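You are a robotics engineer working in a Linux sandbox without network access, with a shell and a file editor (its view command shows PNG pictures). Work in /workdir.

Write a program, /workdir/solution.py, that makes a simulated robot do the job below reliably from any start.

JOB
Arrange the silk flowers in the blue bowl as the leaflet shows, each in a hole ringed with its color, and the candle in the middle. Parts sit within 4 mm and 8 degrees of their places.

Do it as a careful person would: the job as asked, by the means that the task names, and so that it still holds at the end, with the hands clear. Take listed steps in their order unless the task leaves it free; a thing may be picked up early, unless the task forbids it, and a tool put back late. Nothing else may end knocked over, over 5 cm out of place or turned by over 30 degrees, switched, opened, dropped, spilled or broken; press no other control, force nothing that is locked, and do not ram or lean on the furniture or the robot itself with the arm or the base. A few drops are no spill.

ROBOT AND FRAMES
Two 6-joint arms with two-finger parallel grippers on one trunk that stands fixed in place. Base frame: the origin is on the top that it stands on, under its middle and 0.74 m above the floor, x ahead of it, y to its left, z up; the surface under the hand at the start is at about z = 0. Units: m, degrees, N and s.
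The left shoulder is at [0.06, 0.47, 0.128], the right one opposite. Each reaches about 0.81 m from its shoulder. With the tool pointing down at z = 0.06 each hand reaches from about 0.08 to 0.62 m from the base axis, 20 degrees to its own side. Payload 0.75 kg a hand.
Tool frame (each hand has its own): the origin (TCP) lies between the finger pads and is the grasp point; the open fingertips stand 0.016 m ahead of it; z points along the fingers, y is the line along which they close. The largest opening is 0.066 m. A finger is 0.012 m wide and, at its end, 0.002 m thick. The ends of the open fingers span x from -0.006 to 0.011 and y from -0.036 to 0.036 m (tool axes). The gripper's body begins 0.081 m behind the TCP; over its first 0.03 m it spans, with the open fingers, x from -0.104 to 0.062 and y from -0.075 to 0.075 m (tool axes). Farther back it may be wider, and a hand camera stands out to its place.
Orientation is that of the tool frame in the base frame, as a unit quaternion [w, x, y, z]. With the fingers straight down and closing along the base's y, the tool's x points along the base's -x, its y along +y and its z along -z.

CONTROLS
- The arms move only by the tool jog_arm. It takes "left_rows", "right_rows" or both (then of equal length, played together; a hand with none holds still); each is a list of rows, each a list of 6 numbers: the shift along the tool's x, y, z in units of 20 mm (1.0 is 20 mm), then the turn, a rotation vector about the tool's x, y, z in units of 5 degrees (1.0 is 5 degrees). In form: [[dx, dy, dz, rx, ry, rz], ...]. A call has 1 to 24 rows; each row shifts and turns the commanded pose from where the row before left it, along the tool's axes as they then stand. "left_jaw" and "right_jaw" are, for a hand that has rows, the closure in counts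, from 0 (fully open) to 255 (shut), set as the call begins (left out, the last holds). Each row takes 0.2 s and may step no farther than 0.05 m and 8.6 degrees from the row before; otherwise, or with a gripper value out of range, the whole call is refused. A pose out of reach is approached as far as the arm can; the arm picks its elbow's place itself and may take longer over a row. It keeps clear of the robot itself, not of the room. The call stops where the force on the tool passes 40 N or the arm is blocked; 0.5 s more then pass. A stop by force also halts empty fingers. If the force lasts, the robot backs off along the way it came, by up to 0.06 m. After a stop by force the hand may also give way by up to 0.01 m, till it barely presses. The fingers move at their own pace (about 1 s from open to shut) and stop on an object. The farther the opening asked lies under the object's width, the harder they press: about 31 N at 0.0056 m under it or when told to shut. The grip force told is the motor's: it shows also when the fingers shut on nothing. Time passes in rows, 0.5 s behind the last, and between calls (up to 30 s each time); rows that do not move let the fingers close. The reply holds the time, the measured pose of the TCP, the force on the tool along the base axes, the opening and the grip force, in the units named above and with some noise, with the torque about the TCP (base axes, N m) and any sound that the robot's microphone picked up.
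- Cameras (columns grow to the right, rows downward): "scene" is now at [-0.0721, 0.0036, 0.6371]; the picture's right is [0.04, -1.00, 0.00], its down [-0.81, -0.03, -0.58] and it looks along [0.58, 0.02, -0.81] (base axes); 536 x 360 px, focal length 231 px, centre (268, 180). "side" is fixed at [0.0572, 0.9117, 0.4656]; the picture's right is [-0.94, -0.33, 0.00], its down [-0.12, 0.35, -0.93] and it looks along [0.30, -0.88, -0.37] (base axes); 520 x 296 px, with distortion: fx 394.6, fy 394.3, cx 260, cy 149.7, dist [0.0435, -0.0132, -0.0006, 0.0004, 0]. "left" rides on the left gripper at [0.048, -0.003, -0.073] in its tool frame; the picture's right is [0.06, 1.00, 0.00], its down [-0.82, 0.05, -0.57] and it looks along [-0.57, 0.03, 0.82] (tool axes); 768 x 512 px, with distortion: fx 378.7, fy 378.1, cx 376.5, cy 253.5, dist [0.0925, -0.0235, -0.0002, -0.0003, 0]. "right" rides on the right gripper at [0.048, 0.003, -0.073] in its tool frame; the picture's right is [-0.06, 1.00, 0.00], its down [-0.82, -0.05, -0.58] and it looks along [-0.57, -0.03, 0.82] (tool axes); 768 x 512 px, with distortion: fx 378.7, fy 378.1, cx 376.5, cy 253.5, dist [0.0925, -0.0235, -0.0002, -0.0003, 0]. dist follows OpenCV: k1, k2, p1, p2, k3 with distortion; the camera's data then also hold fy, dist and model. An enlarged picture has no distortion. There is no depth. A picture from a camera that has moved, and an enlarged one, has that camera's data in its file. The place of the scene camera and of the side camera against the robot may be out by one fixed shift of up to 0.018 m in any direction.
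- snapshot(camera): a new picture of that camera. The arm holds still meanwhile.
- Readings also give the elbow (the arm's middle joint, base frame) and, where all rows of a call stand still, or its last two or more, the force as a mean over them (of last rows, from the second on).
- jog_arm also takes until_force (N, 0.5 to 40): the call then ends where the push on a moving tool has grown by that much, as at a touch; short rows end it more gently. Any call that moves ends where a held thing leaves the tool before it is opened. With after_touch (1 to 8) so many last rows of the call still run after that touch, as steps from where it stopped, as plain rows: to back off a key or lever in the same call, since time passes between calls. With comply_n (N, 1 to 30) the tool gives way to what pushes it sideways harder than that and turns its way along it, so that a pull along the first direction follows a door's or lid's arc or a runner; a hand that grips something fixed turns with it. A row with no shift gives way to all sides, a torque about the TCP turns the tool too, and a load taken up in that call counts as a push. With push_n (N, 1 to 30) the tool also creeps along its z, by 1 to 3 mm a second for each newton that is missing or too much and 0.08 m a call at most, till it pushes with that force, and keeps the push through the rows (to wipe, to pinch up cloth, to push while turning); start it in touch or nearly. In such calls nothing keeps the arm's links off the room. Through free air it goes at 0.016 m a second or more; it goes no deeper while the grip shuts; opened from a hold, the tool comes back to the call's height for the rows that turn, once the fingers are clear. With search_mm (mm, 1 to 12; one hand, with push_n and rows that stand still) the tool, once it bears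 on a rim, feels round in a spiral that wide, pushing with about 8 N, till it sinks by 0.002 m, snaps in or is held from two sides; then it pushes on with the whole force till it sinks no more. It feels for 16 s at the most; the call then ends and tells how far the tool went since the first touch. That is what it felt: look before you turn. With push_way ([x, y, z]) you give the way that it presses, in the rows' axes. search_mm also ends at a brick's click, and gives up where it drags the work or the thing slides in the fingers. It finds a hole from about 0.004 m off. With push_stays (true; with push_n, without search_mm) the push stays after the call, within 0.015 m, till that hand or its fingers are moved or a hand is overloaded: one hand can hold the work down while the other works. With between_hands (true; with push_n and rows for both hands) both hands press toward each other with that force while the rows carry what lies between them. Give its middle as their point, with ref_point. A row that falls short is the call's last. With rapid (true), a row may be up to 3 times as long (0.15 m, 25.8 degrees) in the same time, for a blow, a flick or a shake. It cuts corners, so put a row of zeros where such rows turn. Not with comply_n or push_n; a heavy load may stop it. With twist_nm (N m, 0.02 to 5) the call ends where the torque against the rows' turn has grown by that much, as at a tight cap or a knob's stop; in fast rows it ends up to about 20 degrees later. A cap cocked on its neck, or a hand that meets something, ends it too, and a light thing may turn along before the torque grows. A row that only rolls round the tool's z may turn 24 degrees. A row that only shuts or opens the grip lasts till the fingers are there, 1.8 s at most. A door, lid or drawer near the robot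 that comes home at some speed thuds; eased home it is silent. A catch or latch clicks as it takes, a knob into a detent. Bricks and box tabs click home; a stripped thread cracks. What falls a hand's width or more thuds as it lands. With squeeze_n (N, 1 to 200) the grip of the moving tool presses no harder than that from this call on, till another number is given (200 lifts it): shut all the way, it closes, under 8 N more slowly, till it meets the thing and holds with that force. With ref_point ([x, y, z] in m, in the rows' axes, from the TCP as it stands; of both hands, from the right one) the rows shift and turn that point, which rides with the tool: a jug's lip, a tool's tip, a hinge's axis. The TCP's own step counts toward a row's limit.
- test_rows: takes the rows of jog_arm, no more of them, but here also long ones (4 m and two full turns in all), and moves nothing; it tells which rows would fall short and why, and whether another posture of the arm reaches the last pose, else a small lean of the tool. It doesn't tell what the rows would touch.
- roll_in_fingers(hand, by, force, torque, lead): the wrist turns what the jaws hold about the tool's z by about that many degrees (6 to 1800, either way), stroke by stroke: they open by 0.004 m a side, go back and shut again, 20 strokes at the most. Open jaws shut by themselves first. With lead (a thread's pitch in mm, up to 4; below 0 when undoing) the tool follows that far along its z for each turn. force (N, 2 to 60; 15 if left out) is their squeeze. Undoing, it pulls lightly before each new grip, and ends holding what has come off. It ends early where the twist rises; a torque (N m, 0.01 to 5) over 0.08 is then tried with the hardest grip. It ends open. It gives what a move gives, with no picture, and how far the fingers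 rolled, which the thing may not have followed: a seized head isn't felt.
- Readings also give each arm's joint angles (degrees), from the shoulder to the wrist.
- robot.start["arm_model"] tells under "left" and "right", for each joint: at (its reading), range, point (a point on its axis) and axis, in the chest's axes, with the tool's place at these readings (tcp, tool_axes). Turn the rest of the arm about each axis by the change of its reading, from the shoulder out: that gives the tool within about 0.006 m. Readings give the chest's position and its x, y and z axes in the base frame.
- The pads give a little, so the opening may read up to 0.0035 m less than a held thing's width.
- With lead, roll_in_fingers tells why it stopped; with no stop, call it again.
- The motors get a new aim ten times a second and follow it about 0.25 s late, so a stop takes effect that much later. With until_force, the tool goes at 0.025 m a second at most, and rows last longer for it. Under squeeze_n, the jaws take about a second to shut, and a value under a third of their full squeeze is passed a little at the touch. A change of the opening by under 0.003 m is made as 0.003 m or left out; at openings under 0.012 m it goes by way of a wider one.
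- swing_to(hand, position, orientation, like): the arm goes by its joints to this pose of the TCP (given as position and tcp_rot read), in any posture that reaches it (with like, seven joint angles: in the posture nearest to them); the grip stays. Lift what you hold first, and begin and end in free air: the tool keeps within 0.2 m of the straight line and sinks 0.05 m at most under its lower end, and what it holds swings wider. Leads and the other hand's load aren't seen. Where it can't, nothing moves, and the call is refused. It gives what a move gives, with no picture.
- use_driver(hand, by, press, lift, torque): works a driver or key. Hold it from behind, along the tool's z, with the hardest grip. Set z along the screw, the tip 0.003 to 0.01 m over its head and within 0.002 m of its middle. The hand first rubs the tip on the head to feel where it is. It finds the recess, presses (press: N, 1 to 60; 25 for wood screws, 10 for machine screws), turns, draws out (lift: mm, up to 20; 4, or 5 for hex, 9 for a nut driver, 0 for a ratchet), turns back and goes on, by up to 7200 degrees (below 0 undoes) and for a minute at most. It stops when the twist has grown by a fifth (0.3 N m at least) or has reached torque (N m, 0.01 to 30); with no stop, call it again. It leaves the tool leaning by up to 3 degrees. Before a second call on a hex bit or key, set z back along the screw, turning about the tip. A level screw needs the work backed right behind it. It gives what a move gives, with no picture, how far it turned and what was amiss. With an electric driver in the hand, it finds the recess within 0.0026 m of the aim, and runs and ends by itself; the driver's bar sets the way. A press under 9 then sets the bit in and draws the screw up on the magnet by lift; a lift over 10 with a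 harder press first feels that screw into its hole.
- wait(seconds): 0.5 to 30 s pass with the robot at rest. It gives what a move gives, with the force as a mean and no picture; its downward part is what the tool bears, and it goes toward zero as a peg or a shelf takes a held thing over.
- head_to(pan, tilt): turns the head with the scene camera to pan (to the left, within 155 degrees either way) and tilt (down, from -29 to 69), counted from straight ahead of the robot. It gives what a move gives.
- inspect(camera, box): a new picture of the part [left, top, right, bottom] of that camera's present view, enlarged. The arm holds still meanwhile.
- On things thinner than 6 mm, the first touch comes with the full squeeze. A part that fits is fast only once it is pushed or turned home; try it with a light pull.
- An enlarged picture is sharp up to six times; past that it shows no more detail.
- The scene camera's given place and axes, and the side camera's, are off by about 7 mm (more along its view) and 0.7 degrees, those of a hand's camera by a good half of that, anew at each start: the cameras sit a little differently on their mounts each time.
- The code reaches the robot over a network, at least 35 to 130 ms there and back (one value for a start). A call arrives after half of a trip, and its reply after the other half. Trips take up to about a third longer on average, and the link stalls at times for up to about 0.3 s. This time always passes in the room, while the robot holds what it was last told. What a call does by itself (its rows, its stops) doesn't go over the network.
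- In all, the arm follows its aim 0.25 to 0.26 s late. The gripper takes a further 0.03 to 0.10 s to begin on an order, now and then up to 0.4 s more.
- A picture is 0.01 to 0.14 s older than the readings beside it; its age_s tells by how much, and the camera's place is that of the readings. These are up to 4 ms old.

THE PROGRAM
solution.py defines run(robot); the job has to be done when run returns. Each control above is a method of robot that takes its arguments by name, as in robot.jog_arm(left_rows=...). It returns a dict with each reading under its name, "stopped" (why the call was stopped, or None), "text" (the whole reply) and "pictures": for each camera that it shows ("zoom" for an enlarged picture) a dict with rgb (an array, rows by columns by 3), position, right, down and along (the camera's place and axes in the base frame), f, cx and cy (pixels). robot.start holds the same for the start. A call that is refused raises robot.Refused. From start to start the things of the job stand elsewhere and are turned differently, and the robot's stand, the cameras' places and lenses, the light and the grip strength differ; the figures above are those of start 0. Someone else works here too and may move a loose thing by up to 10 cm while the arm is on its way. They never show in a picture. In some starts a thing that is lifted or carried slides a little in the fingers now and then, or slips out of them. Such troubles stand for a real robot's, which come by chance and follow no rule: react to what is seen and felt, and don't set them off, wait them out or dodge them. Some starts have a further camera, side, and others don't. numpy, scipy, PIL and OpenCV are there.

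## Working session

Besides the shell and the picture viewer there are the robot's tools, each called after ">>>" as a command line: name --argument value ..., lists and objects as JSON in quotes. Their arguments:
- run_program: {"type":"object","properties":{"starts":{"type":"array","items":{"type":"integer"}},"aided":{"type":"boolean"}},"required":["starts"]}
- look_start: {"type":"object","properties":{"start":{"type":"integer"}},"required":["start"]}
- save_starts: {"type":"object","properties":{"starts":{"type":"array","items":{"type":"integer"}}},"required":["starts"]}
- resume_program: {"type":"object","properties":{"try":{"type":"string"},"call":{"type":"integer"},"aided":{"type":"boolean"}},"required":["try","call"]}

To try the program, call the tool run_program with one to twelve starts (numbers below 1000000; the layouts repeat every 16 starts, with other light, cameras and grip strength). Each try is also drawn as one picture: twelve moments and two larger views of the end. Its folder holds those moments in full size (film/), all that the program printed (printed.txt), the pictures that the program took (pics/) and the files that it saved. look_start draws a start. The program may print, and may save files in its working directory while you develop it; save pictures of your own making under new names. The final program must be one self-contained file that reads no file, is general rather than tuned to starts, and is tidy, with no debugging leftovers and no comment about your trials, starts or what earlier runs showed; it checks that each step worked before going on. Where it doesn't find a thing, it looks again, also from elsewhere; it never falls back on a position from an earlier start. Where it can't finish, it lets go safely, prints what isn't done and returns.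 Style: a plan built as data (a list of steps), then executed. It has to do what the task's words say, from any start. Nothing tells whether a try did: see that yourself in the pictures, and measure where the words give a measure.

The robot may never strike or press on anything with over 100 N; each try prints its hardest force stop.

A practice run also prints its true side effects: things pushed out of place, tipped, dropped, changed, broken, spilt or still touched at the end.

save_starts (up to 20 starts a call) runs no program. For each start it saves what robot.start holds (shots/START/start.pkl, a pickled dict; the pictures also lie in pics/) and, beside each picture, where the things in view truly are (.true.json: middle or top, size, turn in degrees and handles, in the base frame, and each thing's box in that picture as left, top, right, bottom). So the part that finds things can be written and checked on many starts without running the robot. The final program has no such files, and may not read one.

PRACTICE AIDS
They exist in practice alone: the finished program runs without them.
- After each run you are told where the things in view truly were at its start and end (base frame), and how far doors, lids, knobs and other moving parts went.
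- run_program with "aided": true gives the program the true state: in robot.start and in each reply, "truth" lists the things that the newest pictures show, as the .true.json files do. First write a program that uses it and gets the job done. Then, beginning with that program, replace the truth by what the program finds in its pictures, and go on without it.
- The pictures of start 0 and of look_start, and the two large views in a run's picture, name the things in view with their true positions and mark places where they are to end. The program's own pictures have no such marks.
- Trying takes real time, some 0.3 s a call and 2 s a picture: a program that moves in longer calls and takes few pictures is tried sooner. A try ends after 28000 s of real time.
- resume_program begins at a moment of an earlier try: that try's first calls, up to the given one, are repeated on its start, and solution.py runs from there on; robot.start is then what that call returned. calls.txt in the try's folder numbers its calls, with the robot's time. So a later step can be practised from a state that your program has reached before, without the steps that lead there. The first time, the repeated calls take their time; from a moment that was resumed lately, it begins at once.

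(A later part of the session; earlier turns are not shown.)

>>> run_program --starts '[1,10]' --aided true

```text
start 1: the program ran to its end; ended at 1359 s after 647 calls; force stops 0; side effects: none; picture: runs/014_start1/film.png
truly, at the start (base frame, m): footed bowl middle [0.237, 0.162, 0.036], turned -18.0 degrees; flower frog middle [0.449, 0.133, 0.027], turned -56.0 degrees; white silk chrysanthemum middle [0.262, -0.283, 0.016], turned 180.0 degrees; red silk rose middle [0.114, -0.081, 0.013], turned -22.0 degrees; white silk chrysanthemum middle [0.326, 0.429, 0.016], turned 54.0 degrees; red silk rose middle [0.472, -0.041, 0.013], turned 45.0 degrees; white silk chrysanthemum middle [0.476, 0.279, 0.016], turned -108.0 degrees; red silk rose middle [0.51, -0.19, 0.013], turned -164.0 degrees; yellow silk tulip middle [0.158, 0.023, 0.011], turned -52.0 degrees; yellow silk tulip middle [0.14, -0.177, 0.011], turned -2.0 degrees; yellow silk tulip middle [0.294, -0.358, 0.01], turned -134.0 degrees; taper candle middle [0.418, 0.442, 0.102], turned -89.0 degrees; stem holder middle [0.232, -0.117, 0.018], turned -100.0 degrees; stem holder middle [0.407, -0.214, 0.018], turned -84.0 degrees; stem holder middle [0.418, 0.374, 0.018], turned -89.0 degrees; centerpiece leaflet middle [0.664, 0.026, 0.133], turned -91.0 degrees
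truly, at the end (base frame, m): footed bowl middle [0.237, 0.162, 0.036], turned -18.0 degrees; flower frog middle [0.237, 0.163, 0.074], turned 15.0 degrees; white silk chrysanthemum middle [0.296, 0.179, 0.105], turned 118.0 degrees; red silk rose middle [0.18, 0.147, 0.106], turned -52.0 degrees; white silk chrysanthemum middle [0.195, 0.206, 0.105], turned 31.0 degrees; red silk rose middle [0.252, 0.221, 0.106], turned -154.0 degrees; white silk chrysanthemum middle [0.222, 0.105, 0.105], turned -141.0 degrees; red silk rose middle [0.281, 0.122, 0.106], turned 61.0 degrees; yellow silk tulip middle [0.267, 0.194, 0.138], turned -1.0 degrees; yellow silk tulip middle [0.196, 0.174, 0.138], turned -178.0 degrees; yellow silk tulip middle [0.248, 0.122, 0.138], turned 33.0 degrees; taper candle middle [0.237, 0.163, 0.172], turned 149.0 degrees
set white chrysanthemum 3: the bowl has been moved
set red rose 3: the bowl has been moved
set red rose 3: the red rose has been moved
The centerpiece is done.

start 10: the program ran to its end; ended at 1175 s after 600 calls; force stops 0; side effects: none; picture: runs/014_start10/film.png
truly, at the start (base frame, m): footed bowl middle [0.423, 0.072, 0.036], turned 13.0 degrees; flower frog middle [0.19, 0.105, 0.027], turned 63.0 degrees; white silk chrysanthemum middle [0.355, -0.45, 0.016], turned 36.0 degrees; red silk rose middle [0.522, -0.256, 0.013], turned -114.0 degrees; white silk chrysanthemum middle [0.241, 0.329, 0.016], turned -12.0 degrees; red silk rose middle [0.137, -0.027, 0.013], turned 62.0 degrees; white silk chrysanthemum middle [0.348, 0.279, 0.016], turned -101.0 degrees; red silk rose middle [0.277, -0.232, 0.032], turned 71.0 degrees; yellow silk tulip middle [0.188, -0.096, 0.011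], turned 45.0 degrees; yellow silk tulip middle [0.466, -0.085, 0.011], turned -101.0 degrees; yellow silk tulip middle [0.474, -0.383, 0.011], turned 156.0 degrees; taper candle middle [0.443, 0.417, 0.102], turned -91.0 degrees; stem holder middle [0.324, -0.258, 0.018], turned -94.0 degrees; stem holder middle [0.434, -0.265, 0.018], turned -94.0 degrees; stem holder middle [0.442, 0.349, 0.018], turned -91.0 degrees; centerpiece leaflet middle [0.677, 0.121, 0.133], turned -91.0 degrees
truly, at the end (base frame, m): footed bowl middle [0.423, 0.072, 0.036], turned 13.0 degrees; flower frog middle [0.423, 0.072, 0.074], turned 123.0 degrees; white silk chrysanthemum middle [0.391, 0.123, 0.105], turned 74.0 degrees; red silk rose middle [0.449, 0.125, 0.106], turned -164.0 degrees; white silk chrysanthemum middle [0.395, 0.018, 0.105], turned -100.0 degrees; red silk rose middle [0.363, 0.07, 0.106], turned 51.0 degrees; white silk chrysanthemum middle [0.483, 0.075, 0.105], turned -106.0 degrees; red silk rose middle [0.456, 0.022, 0.106], turned 54.0 degrees; yellow silk tulip middle [0.385, 0.092, 0.138], turned 103.0 degrees; yellow silk tulip middle [0.466, -0.085, 0.011], turned -101.0 degrees; yellow silk tulip middle [0.425, 0.029, 0.138], turned -168.0 degrees; taper candle middle [0.443, 0.417, 0.102], turned -91.0 degrees
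set red rose 3: no loose red rose is in sight
set yellow tulip 3: the yellow tulip has been moved
set yellow tulip 3: the bowl and the frog are not both to be seen
set yellow tulip 3: the bowl and the frog are not both to be seen
set yellow tulip 3: the bowl and the frog are not both to be seen
set yellow tulip 3: the bowl and the frog are not both to be seen
Not done: set yellow tulip 3; set the candle; take the hands away
```

View /workdir/runs/014_start1/film.png

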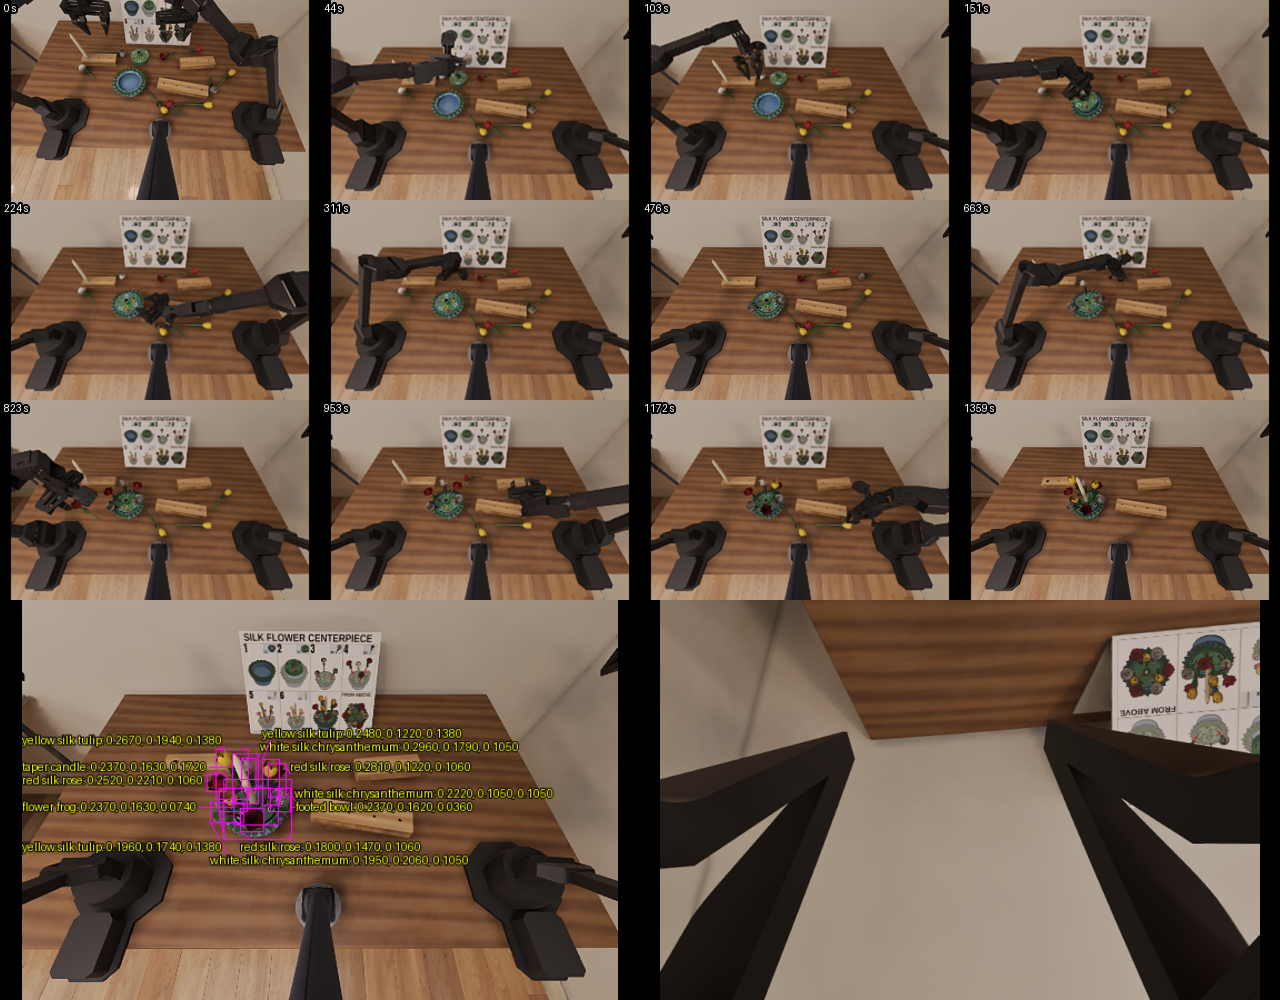

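```bash
cd /workdir/runs; grep -v "path\|survey\|calibrated\|leaflet" 014_start1/dev.txt | sed -n '22,400p' | grep -v "settle" | cut -c1-170 | sed 's/  */ /g' | awk 'NR<=135'
```

```text
[73] frog by hand 5 [-0.1 -0.2 -0.1] 0.5
[74] frog down [-0.3 -1.3 0.9] [-3. 5. 16.3]
[77] frog by hand 7 [-0.9 -0.2 0.9] 0.3
[78] STEP calibrate on the frog in the bowl and find the flowers 0
[107] frog stays [0.1 0.1 0.1 0. 0.1 0. 0. 0.1]
[134] STEP set white chrysanthemum 1 0
[134] plan white chrysanthemum take [1.7 3.4 4. ] put [4. 4. 4.] both [[5.7, 5.7, 5.7], [7.4, 7.4, 7.4], [8.0, 8.0, 8.0]]
[140] close chrys mid [0.479 0.274 0.016] axis [-0.34 -0.92 0.17] fit [0.99 1. 0.86] score 55 ERR [ 2.9 -4.9 -0.1] dtilt 2.1
[140] plan white chrysanthemum take [4.5] put [4. 4. 4.5] both [[8.5, 8.5, 9.0]]
[140] errand left lean 45 at 0.102 hole 240 [0.4643 0.2349 0.0232]
[143] before grasp 3.0836501121520996 10.4
[146] at grasp [ 0.3 -0.2 -1.3] [ 0.8 -1.7 0.7]
[147] grip 0.0361 0.036
[153] in hand turned 4.9 grip [ 4.4 -0.5 -2.2] fit [0.979 0.9223 0.897 ] axis [-0.6451 -0.0148 -0.764 ]
[153] held chrys mid [0.392 0.196 0.215] axis [ 0.57 -0.29 0.77] fit [0.98 0.92 0.9 ] score 37 ERR [ 2.5 -3. 1.8] dtilt -2.2
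[154] frog stays [0.1 0. 0.1 0.1 0.1 0. 0. 0.1]
[158] hover chrys mid [0.221 0.092 0.137] axis [-0.1 -0.39 0.91] fit [0.98 0.92 0.9 ] score 37 ERR [3.7 0.4 2.1] dtilt -2.1
[159] probe [ 0.6 -0.2 -11.1] [ 2.3 -3.8 0.5]
[160] home [ 0.8 0.1 -26.8] [ 1.4 -4.4 4.1] 0.0359
[163] seated ERR [-2.3 2.8 -0.1] dtilt -3.0
[163] STEP set white chrysanthemum 2 0
[163] plan white chrysanthemum take [1.7 3.4] put [4. 4.] both [[5.7, 5.7], [7.4, 7.4]]
[168] close chrys mid [0.331 0.427 0.018] axis [0.57 0.79 0.25] fit [1. 1. 0.99] score 58 ERR [ 5.3 -1.8 2.5] dtilt -2.4
[168] plan white chrysanthemum take [3.7] put [4. 4.5] both [[7.7, 8.2]]
[168] errand left lean 45 at 0.102 hole 120 [0.3554 0.4606 0.029 ]
[171] before grasp 7.614541053771973 10.4
[174] at grasp [-0.5 -0.7 -3.7] [-4.1 6.2 11.3]
[175] grip 0.0361 0.036
[181] in hand turned 3.1 grip [-5.5 -0.4 4.4] fit [0.9863 1. 0.9927] axis [-0.7417 -0.0188 -0.6705]
[181] held chrys mid [0.252 0.278 0.171] axis [-0.06 0.68 0.73] fit [0.99 1. 0.99] score 38 ERR [4.1 0. 0.8] dtilt -1.0
[182] frog stays [0.1 0. 0.1 0.1 0.1 0.1 0. 0.1]
[188] hover chrys mid [0.189 0.213 0.137] axis [-0.29 0.29 0.91] fit [0.99 1. 0.99] score 38 ERR [ 3.7 -0.4 2.2] dtilt 1.0
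[189] probe [ -1. 0.4 -12.3] [-1.1 -0.5 1.6]
[190] home [ -6.4 0.4 -26.8] [-8.5 9.7 15.7] 0.037
[193] seated ERR [-3.9 -2.3 0.5] dtilt -3.0
[193] STEP set white chrysanthemum 3 0
[193] plan white chrysanthemum take [1.7] put [4.] both [[5.7]]
[199] close chrys mid [ 0.258 -0.284 0.016] axis [-0.98 0.02 0.19] fit [1. 0.98 0.53] score 49 ERR [-3.6 -1.4 -0.3] dtilt 1.0
[199] plan white chrysanthemum take [1.8] put [4.5] both [[6.2]]
[199] errand right lean -75 at 0.102 hole 0 [ 0.2167 -0.2834 0.0238]
[202] before grasp 21.23551297187805 27.299999999999997
[205] at grasp [ 2.1 -0.1 1.1] [ 0.4 -0.5 1. ]
[206] grip 0.0345 0.036
[211] in hand turned 3.9 grip [-1.5 0.3 -0.4] fit [0.9949 0.972 0.6031] axis [ 0.9773 0.043 -0.2076]
[211] held chrys mid [0.403 0.141 0.111] axis [ 0.75 -0.06 0.66] fit [0.99 0.97 0.6 ] score 37 ERR [ 5.4 -3.5 2.3] dtilt -2.0
[212] frog stays [1.8 2.4 2.4 1.9 2.6 2. 2.3 2.1]
[212] SETBACK the bowl has been moved
[212] STEP set white chrysanthemum 3 1
[226] bowl [0.2434 0.1709] -0.14397376622909153
[227] frog [0.2434 0.1629 0. ] [0.2404 0.1601 0.077 ] 8
[246] frog stays [0.1 0.1 0.1 0. 0.1 0.1 0. 0. ]
[272] plan white chrysanthemum take [4.1] put [4.] both [[7.7]]
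[277] close chrys mid [ 0.477 -0.444 0.017] axis [-0.31 0.93 0.22] fit [1. 1. 0.65] score 47 ERR [-3.8 -3.1 1.6] dtilt -0.6
[277] plan white chrysanthemum take [4.4] put [4.5] both [[8.8]]
[277] errand right lean 90 at 0.102 hole 0 [ 0.4642 -0.4047 0.0259]
[280] before grasp 7.215356826782227 10.4
[283] at grasp [ 0.4 -0.4 -1.2] [0.5 0.4 0.4]
[284] grip 0.0352 0.036
[289] in hand turned 1.0 grip [-0.2 -0. 1.4] fit [1. 0.9865 0.397 ] axis [-0.9998 -0.0109 0.0136]
[289] held chrys mid [0.305 0.048 0.23 ] axis [0.74 0.03 0.67] fit [1. 0.99 0.4 ] score 36 ERR [ 1.5 -2. 3.7] dtilt 0.2
[290] frog stays [0. 0.1 0. 0. 0. 0. 0. 0.1]
[295] hover chrys mid [0.309 0.179 0.138] axis [0.39 0.11 0.91] fit [1. 0.99 0.4 ] score 36 ERR [ 3. -1.6 3.9] dtilt -0.0
[296] probe [-1. 0.2 -9.4] [ 3. 5.6 -1. ]
[297] home [ -1.5 1.1 -24.2] [3.4 3.5 1.2] 0.0345
[300] seated ERR [ 0.1 -3.1 -1.2] dtilt -3.0
[300] STEP set red rose 1 0
[300] plan red rose take [3.9 3.9 2.7] put [4. 4. 4.] both [[-inf, 7.8, 7.9], [7.9, 7.9, 7.8], [6.7, 6.7, 6.3]]
[307] close rose mid [ 0.47 -0.045 0.015] axis [-0.56 0.82 0.16] fit [0.98 0.96 1. ] score 58 ERR [-1.5 -3.8 2.1] dtilt 2.0
[307] close rose mid [ 0.484 -0.147 0.049] axis [-0.46 0.38 0.8 ] fit [0.68 0.12 0.81] score 11 ERR [-26.3 42.8 35.5] dtilt -42.3
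[307] plan red rose take [4.3] put [4.5 4. 4. ] both [[8.8, 8.3, 8.1]]
[307] errand left lean -60 at 0.103 hole 60 [ 0.4466 -0.0097 0.0218]
[311] before grasp 22.54506540298462 27.299999999999997
[314] at grasp [ 0.7 -0.9 0.4] [-3.8 5.1 0.4]
[315] grip 0.0332 0.032
[321] in hand turned 2.4 grip [-0.3 0.1 -0.6] fit [0.9984 0.9996 1. ] axis [ 0.849 -0.025 -0.5278]
[321] held rose mid [0.254 0.314 0.153] axis [0.41 0.22 0.89] fit [1. 1. 1.] score 40 ERR [7.3 0.3 1. ] dtilt 0.6
[322] frog stays [0.4 0.5 0.5 0.5 0.5 0.5 0.5 0.5]
[326] hover rose mid [0.258 0.229 0.137] axis [0.1 0.39 0.91] fit [1. 1. 1.] score 40 ERR [5.6 0. 1.3] dtilt -0.1
[327] probe [ -0.1 -0. -12.1] [0.2 1. 1.3]
[328] home [ -3.9 -0.1 -25.5] [-3. 11.7 17.1] 0.033
[331] seated ERR [-2.4 -5.1 0.4] dtilt -3.1
[331] STEP set red rose 2 0
[331] plan red rose take [3.9 2.6] put [4. 4.] both [[7.9, 7.9], [6.6, 5.9]]
[337] close rose mid [ 0.51 -0.194 0.013] axis [ 0.08 -0.98 0.16] fit [1. 0.99 0.99] score 54 ERR [ 0.3 -3.8 -0.4] dtilt 1.7
[337] plan red rose take [4.5] put [4. 4.5] both [[8.4, 9.0]]
[337] errand right lean 60 at 0.103 hole 300 [ 0.514 -0.236 0.0196]
[341] before grasp 10.399999618530273 10.4
[344] at grasp [ 1.5 0.4 -0.7] [1.4 0.5 1.2]
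[345] grip 0.0319 0.032
[350] in hand turned 0.5 grip [-1.5 0. -1.5] fit [0.9996 0.998 1. ] axis [-0.8672 0.0092 -0.4978]
[350] held rose mid [0.306 0.062 0.218] axis [ 0.47 -0.57 0.67] fit [1. 1. 1.] score 40 ERR [ 0.2 -4. 3. ] dtilt -1.2
[351] frog stays [0.3 0.3 0.5 0.3 0.4 0.4 0.4 0.4]
[355] hover rose mid [0.291 0.11 0.137] axis [ 0.29 -0.29 0.91] fit [1. 1. 1.] score 40 ERR [ 1. -3.2 3. ] dtilt -1.9
[356] probe [ -0.2 0.3 -12.1] [1.2 0.4 1.7]
[357] home [ -2.5 3. -25.3] [-0.4 -3.7 6.1] 0.0317
[360] seated ERR [ 1. -0.8 -0.9] dtilt -2.9
[360] STEP set red rose 3 0
[360] plan red rose take [2.5] put [4.] both [[6.3]]
[367] close rose mid [ 0.113 -0.079 0.015] axis [0.53 0.84 0.14] fit [0.99 1. 1. ] score 59 ERR [-1. 1.8 2. ] dtilt 3.0
[367] plan red rose take [2.8] put [4.5] both [[7.3]]
[367] errand left lean -60 at 0.103 hole 180 [ 0.1359 -0.0433 0.021 ]
[370] before grasp 22.126479148864746 26.0
[373] at grasp [-0.3 -1.7 1.1] [-0.1 0.2 2.3]
[374] grip 0.0345 0.032
[379] in hand turned 1.8 grip [-7.4 0.4 3.6] fit [0.9876 1. 0.975 ] axis [ 0.8594 -0.0282 -0.5105]
[379] held rose mid [0.354 0.232 0.235] axis [0.22 0.5 0.84] fit [0.99 1. 0.97] score 35 ERR [ 3.4 2.3 -0.6] dtilt 2.0
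[380] frog stays [0.4 0.4 0.3 0.5 0.4 0.3 0.4 0.4]
[385] hover rose mid [0.172 0.14 0.138] axis [-0.39 -0.11 0.91] fit [0.99 1. 0.97] score 35 ERR [0.9 1. 3.7] dtilt -4.1
[386] probe [-1.7 5.8 -0.9] [-5.6 1.3 11.9]
[392] in hand turned 3.8 grip [-9.2 0.1 4.7] fit [0.9865 0.9994 0. ] axis [ 0.8715 0.0337 -0.4892]
[392] held rose mid [0.083 0.239 0.142] axis [-0.04 0.65 0.76] fit [0.99 1. 0. ] score 28 ERR [ 1.5 3.9 -0.3] dtilt 2.8
[393] frog stays [1. 3.1 2.9 2. 3.6 1.7 3. 2.3]
[393] SETBACK the bowl has been moved
[393] STEP set red rose 3 1
[406] bowl [0.2219 0.1665] -0.35307254546727884
[407] frog [0.2435 0.1626 0. ] [0.2402 0.1621 0.077 ] 8
[427] frog stays [0.1 0.2 0.2 0.1 0.2 0.1 0.2 0.1]
[453] plan red rose take [4.1] put [4.] both [[8.1]]
[459] close rose mid [0.464 0.036 0.014] axis [-0.21 0.97 0.16] fit [1. 1. 1.] score 59 ERR [-0.1 -4.9 1.2] dtilt 1.8
[459] plan red rose take [4.7] put [4.5] both [[9.2]]
[459] errand left lean -30 at 0.103 hole 180 [0.4551 0.0776 0.021 ]
[463] before grasp -1.7532434463500977 27.299999999999997
[463] SETBACK the red rose has been moved
[463] STEP set red rose 3 2
[470] bowl [0.288 0.2003] -0.3977209482437525
[471] frog [0.2434 0.1628 0. ] [0.2403 0.1622 0.077 ] 8
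[495] plan red rose take [4.4] put [4.] both [[8.4]]
[501] close rose mid [0.464 0.037 0.014] axis [-0.18 0.97 0.16] fit [0.98 1. 1. ] score 56 ERR [ 0.5 -3.9 1.1] dtilt 1.7
[501] plan red rose take [4.8] put [4.5] both [[9.3]]
[501] errand left lean 60 at 0.103 hole 180 [0.4567 0.0788 0.021 ]
[504] before grasp 9.331683158874512 10.4
[507] at grasp [-0.9 -0.3 -1. ] [-3.3 3.6 0.2]
[508] grip 0.0323 0.032
[513] in hand turned 1.7 grip [0.3 0.1 0.8] fit [0.9971 1. 0.1625] axis [-0.867 0.0292 -0.4975]
[513] held rose mid [0.197 0.298 0.185] axis [0.48 0.3 0.83] fit [1. 1. 0.16] score 34 ERR [4.6 0.8 2.3] dtilt 0.3
```

```bash
cd /workdir/runs; cat > /workdir/dev/show.sh <<'E'
#!/bin/bash
# show.sh run from to
awk -v a=$2 -v b=$3 -F'[][]' '$2>=a && $2<=b' /workdir/runs/$1/dev.txt | grep -v "${4:-path\|survey\|calibrated\|leaflet\|settle\| plan }" | sed 's/  */ /g' | cut -c1-150
E
chmod +x /workdir/dev/show.sh; /workdir/dev/show.sh 014_start1 514 700 | grep -v "close\|held"; echo; grep "frog stays\|before grasp\|probe\|home\|SETB\|STEP\|errand\|at grasp" 014_start10/dev.txt | sed 's/  */ /g' | cut -c1-110 | tail -n +10
```

```text
[514] frog stays [0.1 0.2 0.1 0.1 0.2 0.1 0.1 0.1]
[517] hover rose mid [0.171 0.145 0.138] axis [-0.39 -0.11 0.91] fit [1. 1. 0.16] score 34 ERR [ 1.7 -0.4 1. ] dtilt -0.2
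[518] probe [ 0.6 -0.2 -11.6] [-1.1 -1.1 1.6]
[519] home [ -1.9 3.4 -26.6] [-5.5 1.3 11.2] 0.0323
[522] seated ERR [-4.3 -0.3 1.1] dtilt -3.0
[522] STEP set yellow tulip 1 0
[529] errand right lean -45 at 0.158 hole 270 [ 0.3358 -0.4106 0.0179]
[533] before grasp 6.347685277462006 27.299999999999997
[536] at grasp [-0.6 -0.9 0.3] [1.3 0.2 1. ]
[537] grip 0.0229 0.023
[543] in hand turned 2.3 grip [ 4.3 -0.4 -0.1] fit [0.9626 0.9779 0.4875] axis [ 0.7311 0.0201 -0.682 ]
[544] frog stays [0.2 0.6 0.3 0.4 0.4]
[549] hover tulip mid [0.251 0.118 0.171] axis [ 0.05 -0.2 0.98] fit [0.96 0.98 0.49] score 29 ERR [ 1.6 -0.7 3.2] dtilt 0.0
[550] probe [ -1.8 -1.1 -10.4] [0.2 0.6 1.2]
[551] home [ -6.4 -0.1 -24.2] [ 0.1 -1.9 6.6] 0.0218
[554] seated ERR [-3. 1.7 1. ] dtilt -3.0
[554] STEP set yellow tulip 2 0
[559] errand right lean 75 at 0.158 hole 150 [ 0.132 -0.2463 0.0187]
[562] before grasp 9.09999942779541 10.4
[564] at grasp [ 2. 0.5 -1.2] [0.1 0. 1.4]
[565] grip 0.0242 0.023
[572] in hand turned 3.1 grip [-1. 0.1 -1.1] fit [0.9251 0.8511 0.4875] axis [-0.9621 -0.0524 -0.2676]
[573] frog stays [0.2 0.6 0.3 0.4]
[577] hover tulip mid [0.197 0.174 0.17 ] axis [-0.2 0.06 0.98] fit [0.93 0.85 0.49] score 24 ERR [ 1.8 -1.1 1.2] dtilt -1.1
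[578] probe [ 0.2 0.3 -13. ] [-1. 0.6 0.1]
[579] home [ 0.2 -2.7 -25.6] [-0.6 0.3 5.6] 0.022
[582] seated ERR [-7.6 -0.6 2. ] dtilt -3.0
[582] STEP set yellow tulip 3 0
[589] errand left lean -75 at 0.158 hole 30 [ 0.0992 -0.0142 0.0161]
[592] before grasp 22.998656511306763 27.299999999999997
[595] at grasp [ 1. 0.3 -1.9] [ 0.7 -4.8 -0.8]
[596] grip 0.0242 0.023
[603] in hand turned 4.3 grip [-1.8 0.4 0.1] fit [0.9377 0.971 0.65 ] axis [ 0.9437 0.0011 -0.3307]
[604] frog stays [0.2 0.6 0.4]
[610] hover tulip mid [0.273 0.193 0.171] axis [0.15 0.15 0.98] fit [0.94 0.97 0.65] score 28 ERR [ 0.7 -1.7 -0.1] dtilt -1.0
[611] probe [ -1.6 -0.9 -10.9] [0.4 0.1 1.8]
[612] home [ -4.4 -3.6 -27. ] [-0.6 1.9 9. ] 0.0231
[615] seated ERR [-3.7 -4.2 1.1] dtilt -3.0
[615] STEP set the candle 0
[620] errand left lean 30 at 0.165 hole 0 [0.4254 0.4383 0.1741]
[623] before grasp 8.615071773529053 9.100000000000001
[626] at grasp [0. 0.1 0. ] [0.7 0. 2.1]
[627] grip 0.0143 0.013
[632] in hand turned 2.6 grip [1.1 1.4 2.4] fit [0.9388 0.9963 0.965 ] axis [-0.4609 0.0062 -0.8874]
[633] frog stays [0.3 0.6 0.4]
[637] hover candl mid [0.24 0.162 0.202] axis [0. 0. 1.] fit [0.94 1. 0.97] score 32 ERR [ 2.9 -1.6 -1.1] dtilt -0.9
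[638] probe [ -0.1 0.6 -12.3] [ 2.8 -2.6 1.2]
[639] home [ 0.3 -1. -25.1] [ 0.5 -1.3 6.7] 0.0143
[642] seated ERR [-2.5 1.9 1.5] dtilt 0.0
[642] STEP take the hands away 0

[149] before grasp 6.088579773902893 12.350000000000001
[152] at grasp [-0.8 -1.5 -1. ] [ 1.4 -0.1 0.3]
[159] frog stays [0.1 0.1 0. 0.1 0. 0. 0.1 0.1]
[165] probe [ 0.4 0.2 -11.9] [ 3. -3.7 1.1]
[166] home [ 1.5 0.2 -25.7] [ 2.1 -4.2 2.6] 0.0363
[169] STEP set white chrysanthemum 2 0
[175] errand right lean 60 at 0.102 hole 120 [ 0.3841 -0.4271 0.0275]
[179] before grasp 8.093154907226562 10.4
[182] at grasp [ 1. 0.9 -1. ] [-0.2 0.4 1.9]
[189] frog stays [0.1 0.1 0.1 0.1 0. 0. 0.1 0.1]
[196] probe [ -0.6 0.3 -12. ] [1.6 6.3 0.6]
[197] home [ 0.6 -0.5 -26.4] [0.7 4.2 1.6] 0.0363
[200] STEP set white chrysanthemum 3 0
[207] errand left lean 75 at 0.102 hole 0 [0.3352 0.2352 0.0244]
[210] before grasp 7.784792900085449 10.4
[213] at grasp [-0.1 1.1 -0. ] [-0.6 -0.4 1.2]
[220] frog stays [0.1 0.2 0.1 0.1 0.1 0. 0.1 0.1]
[227] probe [ 0.3 -0.1 -12.3] [ 5.4 -2.7 -1.7]
[228] home [ 0.1 -1.3 -25.8] [ 4.3 -1.2 0.7] 0.0359
[231] STEP set red rose 1 0
[237] errand right lean 45 at 0.103 hole 300 [ 0.3095 -0.2355 0.0579]
[240] before grasp 9.84130573272705 10.4
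[243] at grasp [-0.4 1.3 -0.8] [0.9 1. 1.1]
[250] frog stays [0.1 0.1 0. 0.1 0.1 0. 0.1]
[257] probe [ 0.5 1.1 -10.3] [1. 0.8 0.7]
[258] home [ 0.7 2.4 -26.6] [-0.4 -1.6 4.7] 0.0352
[261] STEP set red rose 2 0
[266] errand right lean 45 at 0.103 hole 180 [ 0.1744 -0.0396 0.0205]
[269] before grasp 9.730606079101562 10.4
[272] at grasp [-1.2 0.4 0.4] [0.9 0.3 1.2]
[279] frog stays [0.1 0.2 0.2 0.2 0.3 0.1 0.2]
[284] probe [ 0.7 0.7 -11.4] [0.2 0. 1.3]
[285] home [ -2.1 -1.5 -25.7] [-2.2 -1.8 6.7] 0.0333
[288] STEP set red rose 3 0
[288] SETBACK no loose red rose is in sight
[288] STEP set red rose 3 1
[315] frog stays [0.2 0.3 0.2 0.2 0.3]
[343] errand right lean 60 at 0.103 hole None [ 0.5561 -0.2846 0.0243]
[346] before grasp 9.61266803741455 10.4
[349] at grasp [ 1.1 2. -2.8] [0.1 0.2 1.2]
[362] errand left lean 45 at 0.103 hole 60 [ 0.1095 -0.1643 0.02 ]
[365] before grasp 12.3499995470047 12.350000000000001
[368] at grasp [-1. -1.3 0.7] [-0.9 3.5 0.9]
[375] frog stays [0.1 0.3 0.2 0.2 0.3]
[381] probe [ 0.1 0. -11.4] [0.4 0.3 1.5]
[382] home [ 0.1 -0.2 -26.4] [0.6 2.9 6.4] 0.0333
[385] STEP set yellow tulip 1 0
[391] errand right lean 60 at 0.158 hole 150 [ 0.2307 -0.1445 0.0201]
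[395] before grasp 8.695810317993164 10.4
[398] at grasp [0.3 1.9 0.9] [0.5 0.4 0.7]
[405] frog stays [0.3 0.1 0.2 0.2]
[413] probe [-2.8 -2.3 0.5] [0. 3. 5.2]
[419] frog stays [0.2 0.1 0.1 0.2]
[428] probe [-2.2 -2.7 0.2] [0.6 4. 5.1]
[434] frog stays [0.2 0.1 0.1 0.2]
[443] probe [-0.9 -1.6 -4.3] [1.2 3.9 0.9]
[450] frog stays [0.2 0.1 0.1 0.2]
[459] probe [-3.4 -0.2 1.4] [-0.9 4. 3.4]
[466] frog stays [0.2 0. 0.1 0.2]
[473] probe [ -1.6 -2.7 -12.4] [-0.4 1.2 0.4]
[474] home [ -4.2 -4.9 -26. ] [-1.4 1.3 6.5] 0.0237
[477] STEP set yellow tulip 2 0
[483] errand right lean 60 at 0.158 hole 270 [ 0.4967 -0.3212 0.0187]
[486] before grasp 9.098584175109863 10.4
[490] at grasp [ 0.3 -1. -1.6] [ 5. 2.5 -0.6]
[497] frog stays [0.1 0.2 0.1 0.2]
[504] probe [ -0.5 0.5 -12.9] [1.1 0.3 1.3]
[505] home [ -4.8 1.8 -24.1] [ 1.4 -1. 5.8] 0.0244
[508] STEP set yellow tulip 3 0
[514] errand left lean -30 at 0.158 hole 30 [ 0.3924 -0.0722 0.0173]
[518] before grasp -1.1344646215438843 27.299999999999997
[518] SETBACK the yellow tulip has been moved
[518] STEP set yellow tulip 3 1
[539] SETBACK the bowl and the frog are not both to be seen
[539] STEP set yellow tulip 3 2
[558] SETBACK the bowl and the frog are not both to be seen
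[558] STEP set yellow tulip 3 3
[577] SETBACK the bowl and the frog are not both to be seen
[577] STEP set yellow tulip 3 4
[596] SETBACK the bowl and the frog are not both to be seen
```

```bash
cd /workdir/runs; grep "settle" 014_start10/dev.txt | sed 's/  */ /g' | cut -c1-150 | head -48; for s in 1 10; do grep settle 014_start$s/dev.txt | awk '{printf "%s%s ", ($3==0?"| ":""), $4}'; echo; done; grep path 014_start*/dev.txt | awk '{print $4}' | sort | uniq -c
```

```text
[57] settle 0 6.0 [-0.09 -0.62 -0.23 -0.45 -0.29 0.53] lag [0. 0. 0. 0. 0. 0.] way [ 0.7 1.2 2.6 0.4 -3.9 -0.3]
[58] settle 1 1.7 [ 0.03 -0.12 -0.13 -0.09 0.47 0.18] lag [ 0.09 0.62 0.23 0.45 0.29 -0.53] way [ 0.7 1.2 2.6 0.4 -3.9 -0.3]
[63] settle 0 10.7 [ 0.11 1.84 -1.32 -0.3 0.36 0.84] lag [ 0.31 -0.22 -1.12 0.03 0.19 0.23] way [ 0. -0.2 7.2 0.1 -6.8 -1.8]
[64] settle 1 3.5 [ 0.16 0.4 -0.09 -0.21 0.1 -0.31] lag [ 0.2 -2.06 0.2 0.33 -0.17 -0.6 ] way [ 0. -0.2 7.2 0.1 -6.8 -1.8]
[65] settle 2 2.8 [ 0.11 -0.1 0.09 0.32 0.17 0.21] lag [ 0.04 -2.46 0.29 0.54 -0.27 -0.3 ] way [ 0. -0.2 7.2 0.1 -6.8 -1.8]
[66] settle 3 1.0 [ 0.11 -0.22 0.29 -0.05 -0.25 0.19] lag [-0.02 -2.4 0.23 0.35 -0.38 -0.42] way [ 0. -0.2 7.2 0.1 -6.8 -1.8]
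[68] settle 0 3.2 [ 0.02 -0.29 -0.02 0.17 0.21 -0.2 ] lag [-0.02 -2.4 0.23 0.35 -0.38 -0.42] way [ 0. -0.2 7.3 0. -6.8 -1.8]
[69] settle 1 3.3 [ 0.02 -0.46 0.17 -0.21 -0.19 -0.02] lag [-0.04 -2.11 0.25 0.17 -0.59 -0.22] way [ 0. -0.2 7.3 0. -6.8 -1.8]
[70] settle 2 3.0 [-0.01 0.08 -0.65 0.04 0.39 0.19] lag [-0.05 -1.65 0.09 0.39 -0.4 -0.2 ] way [ 0. -0.2 7.3 0. -6.8 -1.8]
[71] settle 3 6.8 [-0.02 0.66 0.13 0.04 -0.1 -0.03] lag [-0.05 -1.7 0.47 0.36 -0.64 -0.31] way [ 0. -0.2 7.3 0. -6.8 -1.8]
[72] settle 4 4.0 [-0. 0.15 0.52 0.18 -0.41 -0.05] lag [-0.04 -2.09 0.4 0.34 -0.58 -0.29] way [ 0. -0.2 7.3 0. -6.8 -1.8]
[73] settle 5 1.5 [-0.02 0.05 0.11 -0.17 -0.08 0.48] lag [-0.03 -2.18 0.09 0.23 -0.33 -0.26] way [ 0. -0.2 7.3 0. -6.8 -1.8]
[75] settle 0 1.7 [-0. -0.34 0.37 0.2 -0.23 -0.04] lag [-0.03 -2.18 0.09 0.23 -0.33 -0.26] way [ 0. -0.3 7.4 0. -6.9 -1.8]
[76] settle 1 1.6 [ 0. -0.13 -0.08 -0.06 0.06 -0.12] lag [-0.03 -1.84 -0.28 0.03 -0.1 -0.22] way [ 0. -0.3 7.4 0. -6.9 -1.8]
[77] settle 2 1.2 [ 0.01 -0.16 0.23 -0.28 -0.31 0.09] lag [-0.03 -1.7 -0.2 0.09 -0.15 -0.1 ] way [ 0. -0.3 7.4 0. -6.9 -1.8]
[78] settle 3 1.3 [ 0.02 -0.12 0.01 -0.26 0.09 0.26] lag [-0.04 -1.6 -0.34 0.25 0.03 -0.16] way [ 0. -0.3 7.4 0. -6.9 -1.8]
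[79] settle 4 0.2 [ 0.04 0.03 -0.05 -0.13 0.06 0.07] lag [-0.05 -1.53 -0.35 0.41 -0.02 -0.31] way [ 0. -0.3 7.4 0. -6.9 -1.8]
[150] settle 0 3.9 [-0.01 -0.79 0.1 0.38 -0.2 0.01] lag [0. 0. 0. 0. 0. 0.] way [ 0.4 0.1 4. 0.3 -4.2 -0.2]
[151] settle 1 1.6 [ 0.09 0.06 0.05 0.32 -0.07 -0.19] lag [ 0.01 0.79 -0.1 -0.38 0.2 -0.01] way [ 0.4 0.1 4. 0.3 -4.2 -0.2]
[161] settle 0 7.5 [ 0.54 0.83 -0.48 0.01 0.3 -0.06] lag [-0.11 0.46 -0.02 0.13 0.21 -0.55] way [-1.2 -1.9 8.2 0.9 -6. -2.5]
[162] settle 1 9.5 [-0.14 0.74 0.21 -0.29 0.24 -0.07] lag [-0.65 -0.37 0.47 0.12 -0.09 -0.49] way [-1.2 -1.9 8.2 0.9 -6. -2.5]
[163] settle 2 0.6 [ 0.14 -0.25 0.38 -0.23 -0.4 0.27] lag [-0.5 -1.11 0.26 0.41 -0.33 -0.43] way [-1.2 -1.9 8.2 0.9 -6. -2.5]
[180] settle 0 6.7 [ 0.28 -0.33 -0.37 1.05 -0.24 -0.78] lag [0. 0. 0. 0. 0. 0.] way [-0.4 0.9 3.2 -0.2 -4.1 0.2]
[181] settle 1 0.8 [-0.02 0.14 -0.28 -0.08 0.33 0.05] lag [-0.28 0.33 0.37 -1.05 0.24 0.78] way [-0.4 0.9 3.2 -0.2 -4.1 0.2]
[191] settle 0 14.8 [ 0.61 1.55 -1.08 0.84 -0.05 -0.99] lag [ 0.03 -0.45 0.27 0.56 -0.66 -0.2 ] way [-1. -2.4 9.4 -3.3 -6.1 4.8]
[192] settle 1 4.1 [-0.28 -0.06 0.25 -0.21 -0.06 0.05] lag [-0.58 -2. 1.35 -0.28 -0.61 0.79] way [-1. -2.4 9.4 -3.3 -6.1 4.8]
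[193] settle 2 1.3 [-0. -0.04 -0.02 0.32 -0.14 -0.16] lag [-0.3 -1.94 1.1 -0.07 -0.55 0.74] way [-1. -2.4 9.4 -3.3 -6.1 4.8]
[194] settle 3 0.7 [-0.01 -0.04 0.03 -0.15 0.04 0.13] lag [-0.3 -1.92 1.11 -0.26 -0.46 0.84] way [-1. -2.4 9.4 -3.3 -6.1 4.8]
[211] settle 0 6.8 [ 0.75 -0.78 0.14 0.19 -0.2 0.41] lag [0. 0. 0. 0. 0. 0.] way [-0.6 2.5 1.5 -0.6 -4. 0.4]
[212] settle 1 1.4 [-0.3 0.23 -0.35 0.47 0.11 -0.71] lag [-0.75 0.78 -0.14 -0.19 0.2 -0.41] way [-0.6 2.5 1.5 -0.6 -4. 0.4]
[222] settle 0 8.1 [-0.67 1.1 -0.64 0.48 0.08 0.25] lag [-0.17 0.72 -0.46 -0.17 -0.04 -0.22] way [ 0.5 -0.8 6.7 1.3 -1.4 -5.9]
[223] settle 1 9.1 [ 0.4 0.54 0.09 -0.85 0.05 0.11] lag [ 0.5 -0.38 0.19 -0.65 -0.12 -0.47] way [ 0.5 -0.8 6.7 1.3 -1.4 -5.9]
[224] settle 2 3.3 [ 0. 0.18 0.59 0.61 -0.28 -0.61] lag [ 0.1 -0.92 0.1 0.2 -0.17 -0.57] way [ 0.5 -0.8 6.7 1.3 -1.4 -5.9]
[225] settle 3 0.5 [ 0.05 0.16 -0.48 -0.34 0.19 0.53] lag [ 0.1 -1.02 -0.26 -0.17 0. -0.21] way [ 0.5 -0.8 6.7 1.3 -1.4 -5.9]
[241] settle 0 6.4 [-0.32 -0.16 -0.88 -0.01 0.44 0.1 ] lag [0. 0. 0. 0. 0. 0.] way [ 0.5 0.8 3.3 0.2 -4.1 -0.2]
[242] settle 1 1.4 [ 0. -0.2 0.48 0.18 -0.55 -0.16] lag [ 0.32 0.16 0.88 0.01 -0.44 -0.1 ] way [ 0.5 0.8 3.3 0.2 -4.1 -0.2]
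[252] settle 0 3.7 [-0.16 0.09 -0.7 0.34 0.32 -0.45] lag [ 0.13 -0.09 0.72 0.07 -0.48 -0.19] way [ 1.3 1. 3.3 -1.7 -3.9 2.9]
[253] settle 1 2.7 [-0.07 0.01 0.24 0.23 0.09 -0.19] lag [ 0.29 -0.18 1.42 -0.26 -0.8 0.26] way [ 1.3 1. 3.3 -1.7 -3.9 2.9]
[254] settle 2 1.9 [ 0.12 -0.03 0.11 0.07 -0.31 -0.13] lag [ 0.36 -0.19 1.19 -0.49 -0.89 0.44] way [ 1.3 1. 3.3 -1.7 -3.9 2.9]
[255] settle 3 1.0 [ 0.02 -0.02 0.25 -0.23 -0.19 0.49] lag [ 0.29 -0.18 1.12 -0.53 -0.7 0.52] way [ 1.3 1. 3.3 -1.7 -3.9 2.9]
[270] settle 0 3.8 [ 0.01 -0.6 0.18 -1.2 -0.11 1.28] lag [ 0.29 -0.18 1.12 -0.53 -0.7 0.52] way [ 1.5 1. 2.2 0.9 -3.3 -0.7]
[271] settle 1 1.2 [-0.09 -0.14 0.18 -0.14 -0.05 -0.06] lag [ 0.28 0.43 0.94 0.67 -0.59 -0.76] way [ 1.5 1. 2.2 0.9 -3.3 -0.7]
[281] settle 0 5.0 [ 0.09 -0.12 -0.57 0.05 -0.08 -0.71] lag [-0.15 -0.08 0.17 0.2 -0.26 -0.16] way [-1.2 1.6 2.3 -0.9 -2.5 3.3]
[282] settle 1 1.0 [ 0.04 -0.03 0.07 0.09 0.14 0.1 ] lag [-0.23 0.04 0.75 0.15 -0.17 0.55] way [-1.2 1.6 2.3 -0.9 -2.5 3.3]
[347] settle 0 3.5 [-0.4 0.51 -1.2 0.35 0.98 0.52] lag [0. 0. 0. 0. 0. 0.] way [ 0.8 0.3 3.4 0.2 -3.8 -0.5]
[348] settle 1 1.7 [ 0.04 0.2 -0.43 0.1 0.02 -0.02] lag [ 0.4 -0.51 1.2 -0.35 -0.98 -0.52] way [ 0.8 0.3 3.4 0.2 -3.8 -0.5]
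[353] settle 0 2.6 [ 0.24 0.01 -0.38 0.03 0.78 1.31] lag [0.59 0.17 0.45 0.96 0.33 0.46] way [ 0. 2.8 2.2 0.1 -4.9 -0.5]
[366] settle 0 2.2 [ 0.13 -0.29 0.08 -1.35 0.33 0.49] lag [0. 0. 0. 0. 0. 0.] way [ 1. 3.2 -2.4 0. -1.2 0.4]
| 6.9 1.9 | 8.2 1.3 1.2 1.7 0.9 | 0.9 1.1 0.9 | 6.1 1.3 | 3.6 0.6 | 6.6 0.3 | 2.3 1.6 1.4 0.7 | 4.5 1.3 | 7.1 0.8 | 2.9 1.5 | 12.4 9.4 0.9 | 6.0 0.7 | 2.4 0.3 | 3.6 0.4 | 15.3 0.5 | 11.0 1.5 | 3.5 1.4 0.8 | 8.0 0.8 | 2.9 1.8 | 0.4 | 2.1 0.5 | 15.5 1.2 0.5 | 1.8 | 5.4 1.0 | 12.4 1.4 | 5.6 1.2 1.4 0.6 | 3.6 1.5 | 0.6 
| 6.0 1.7 | 10.7 3.5 2.8 1.0 | 3.2 3.3 3.0 6.8 4.0 1.5 | 1.7 1.6 1.2 1.3 0.2 | 3.9 1.6 | 7.5 9.5 0.6 | 6.7 0.8 | 14.8 4.1 1.3 0.7 | 6.8 1.4 | 8.1 9.1 3.3 0.5 | 6.4 1.4 | 3.7 2.7 1.9 1.0 | 3.8 1.2 | 5.0 1.0 | 3.5 1.7 | 2.6 | 2.2 2.5 | 3.4 1.5 1.1 | 7.5 1.4 | 10.3 5.7 5.7 5.5 1.4 | 9.5 6.0 6.3 5.2 1.9 4.0 | 11.9 8.1 4.9 1.7 2.0 2.3 | 9.0 5.3 7.2 2.7 4.5 2.5 | 3.4 1.4 1.2 0.5 | 8.0 3.7 1.3 | 2.9 1.1 2.0 0.7 
      1 0.02
    306 0.035
```

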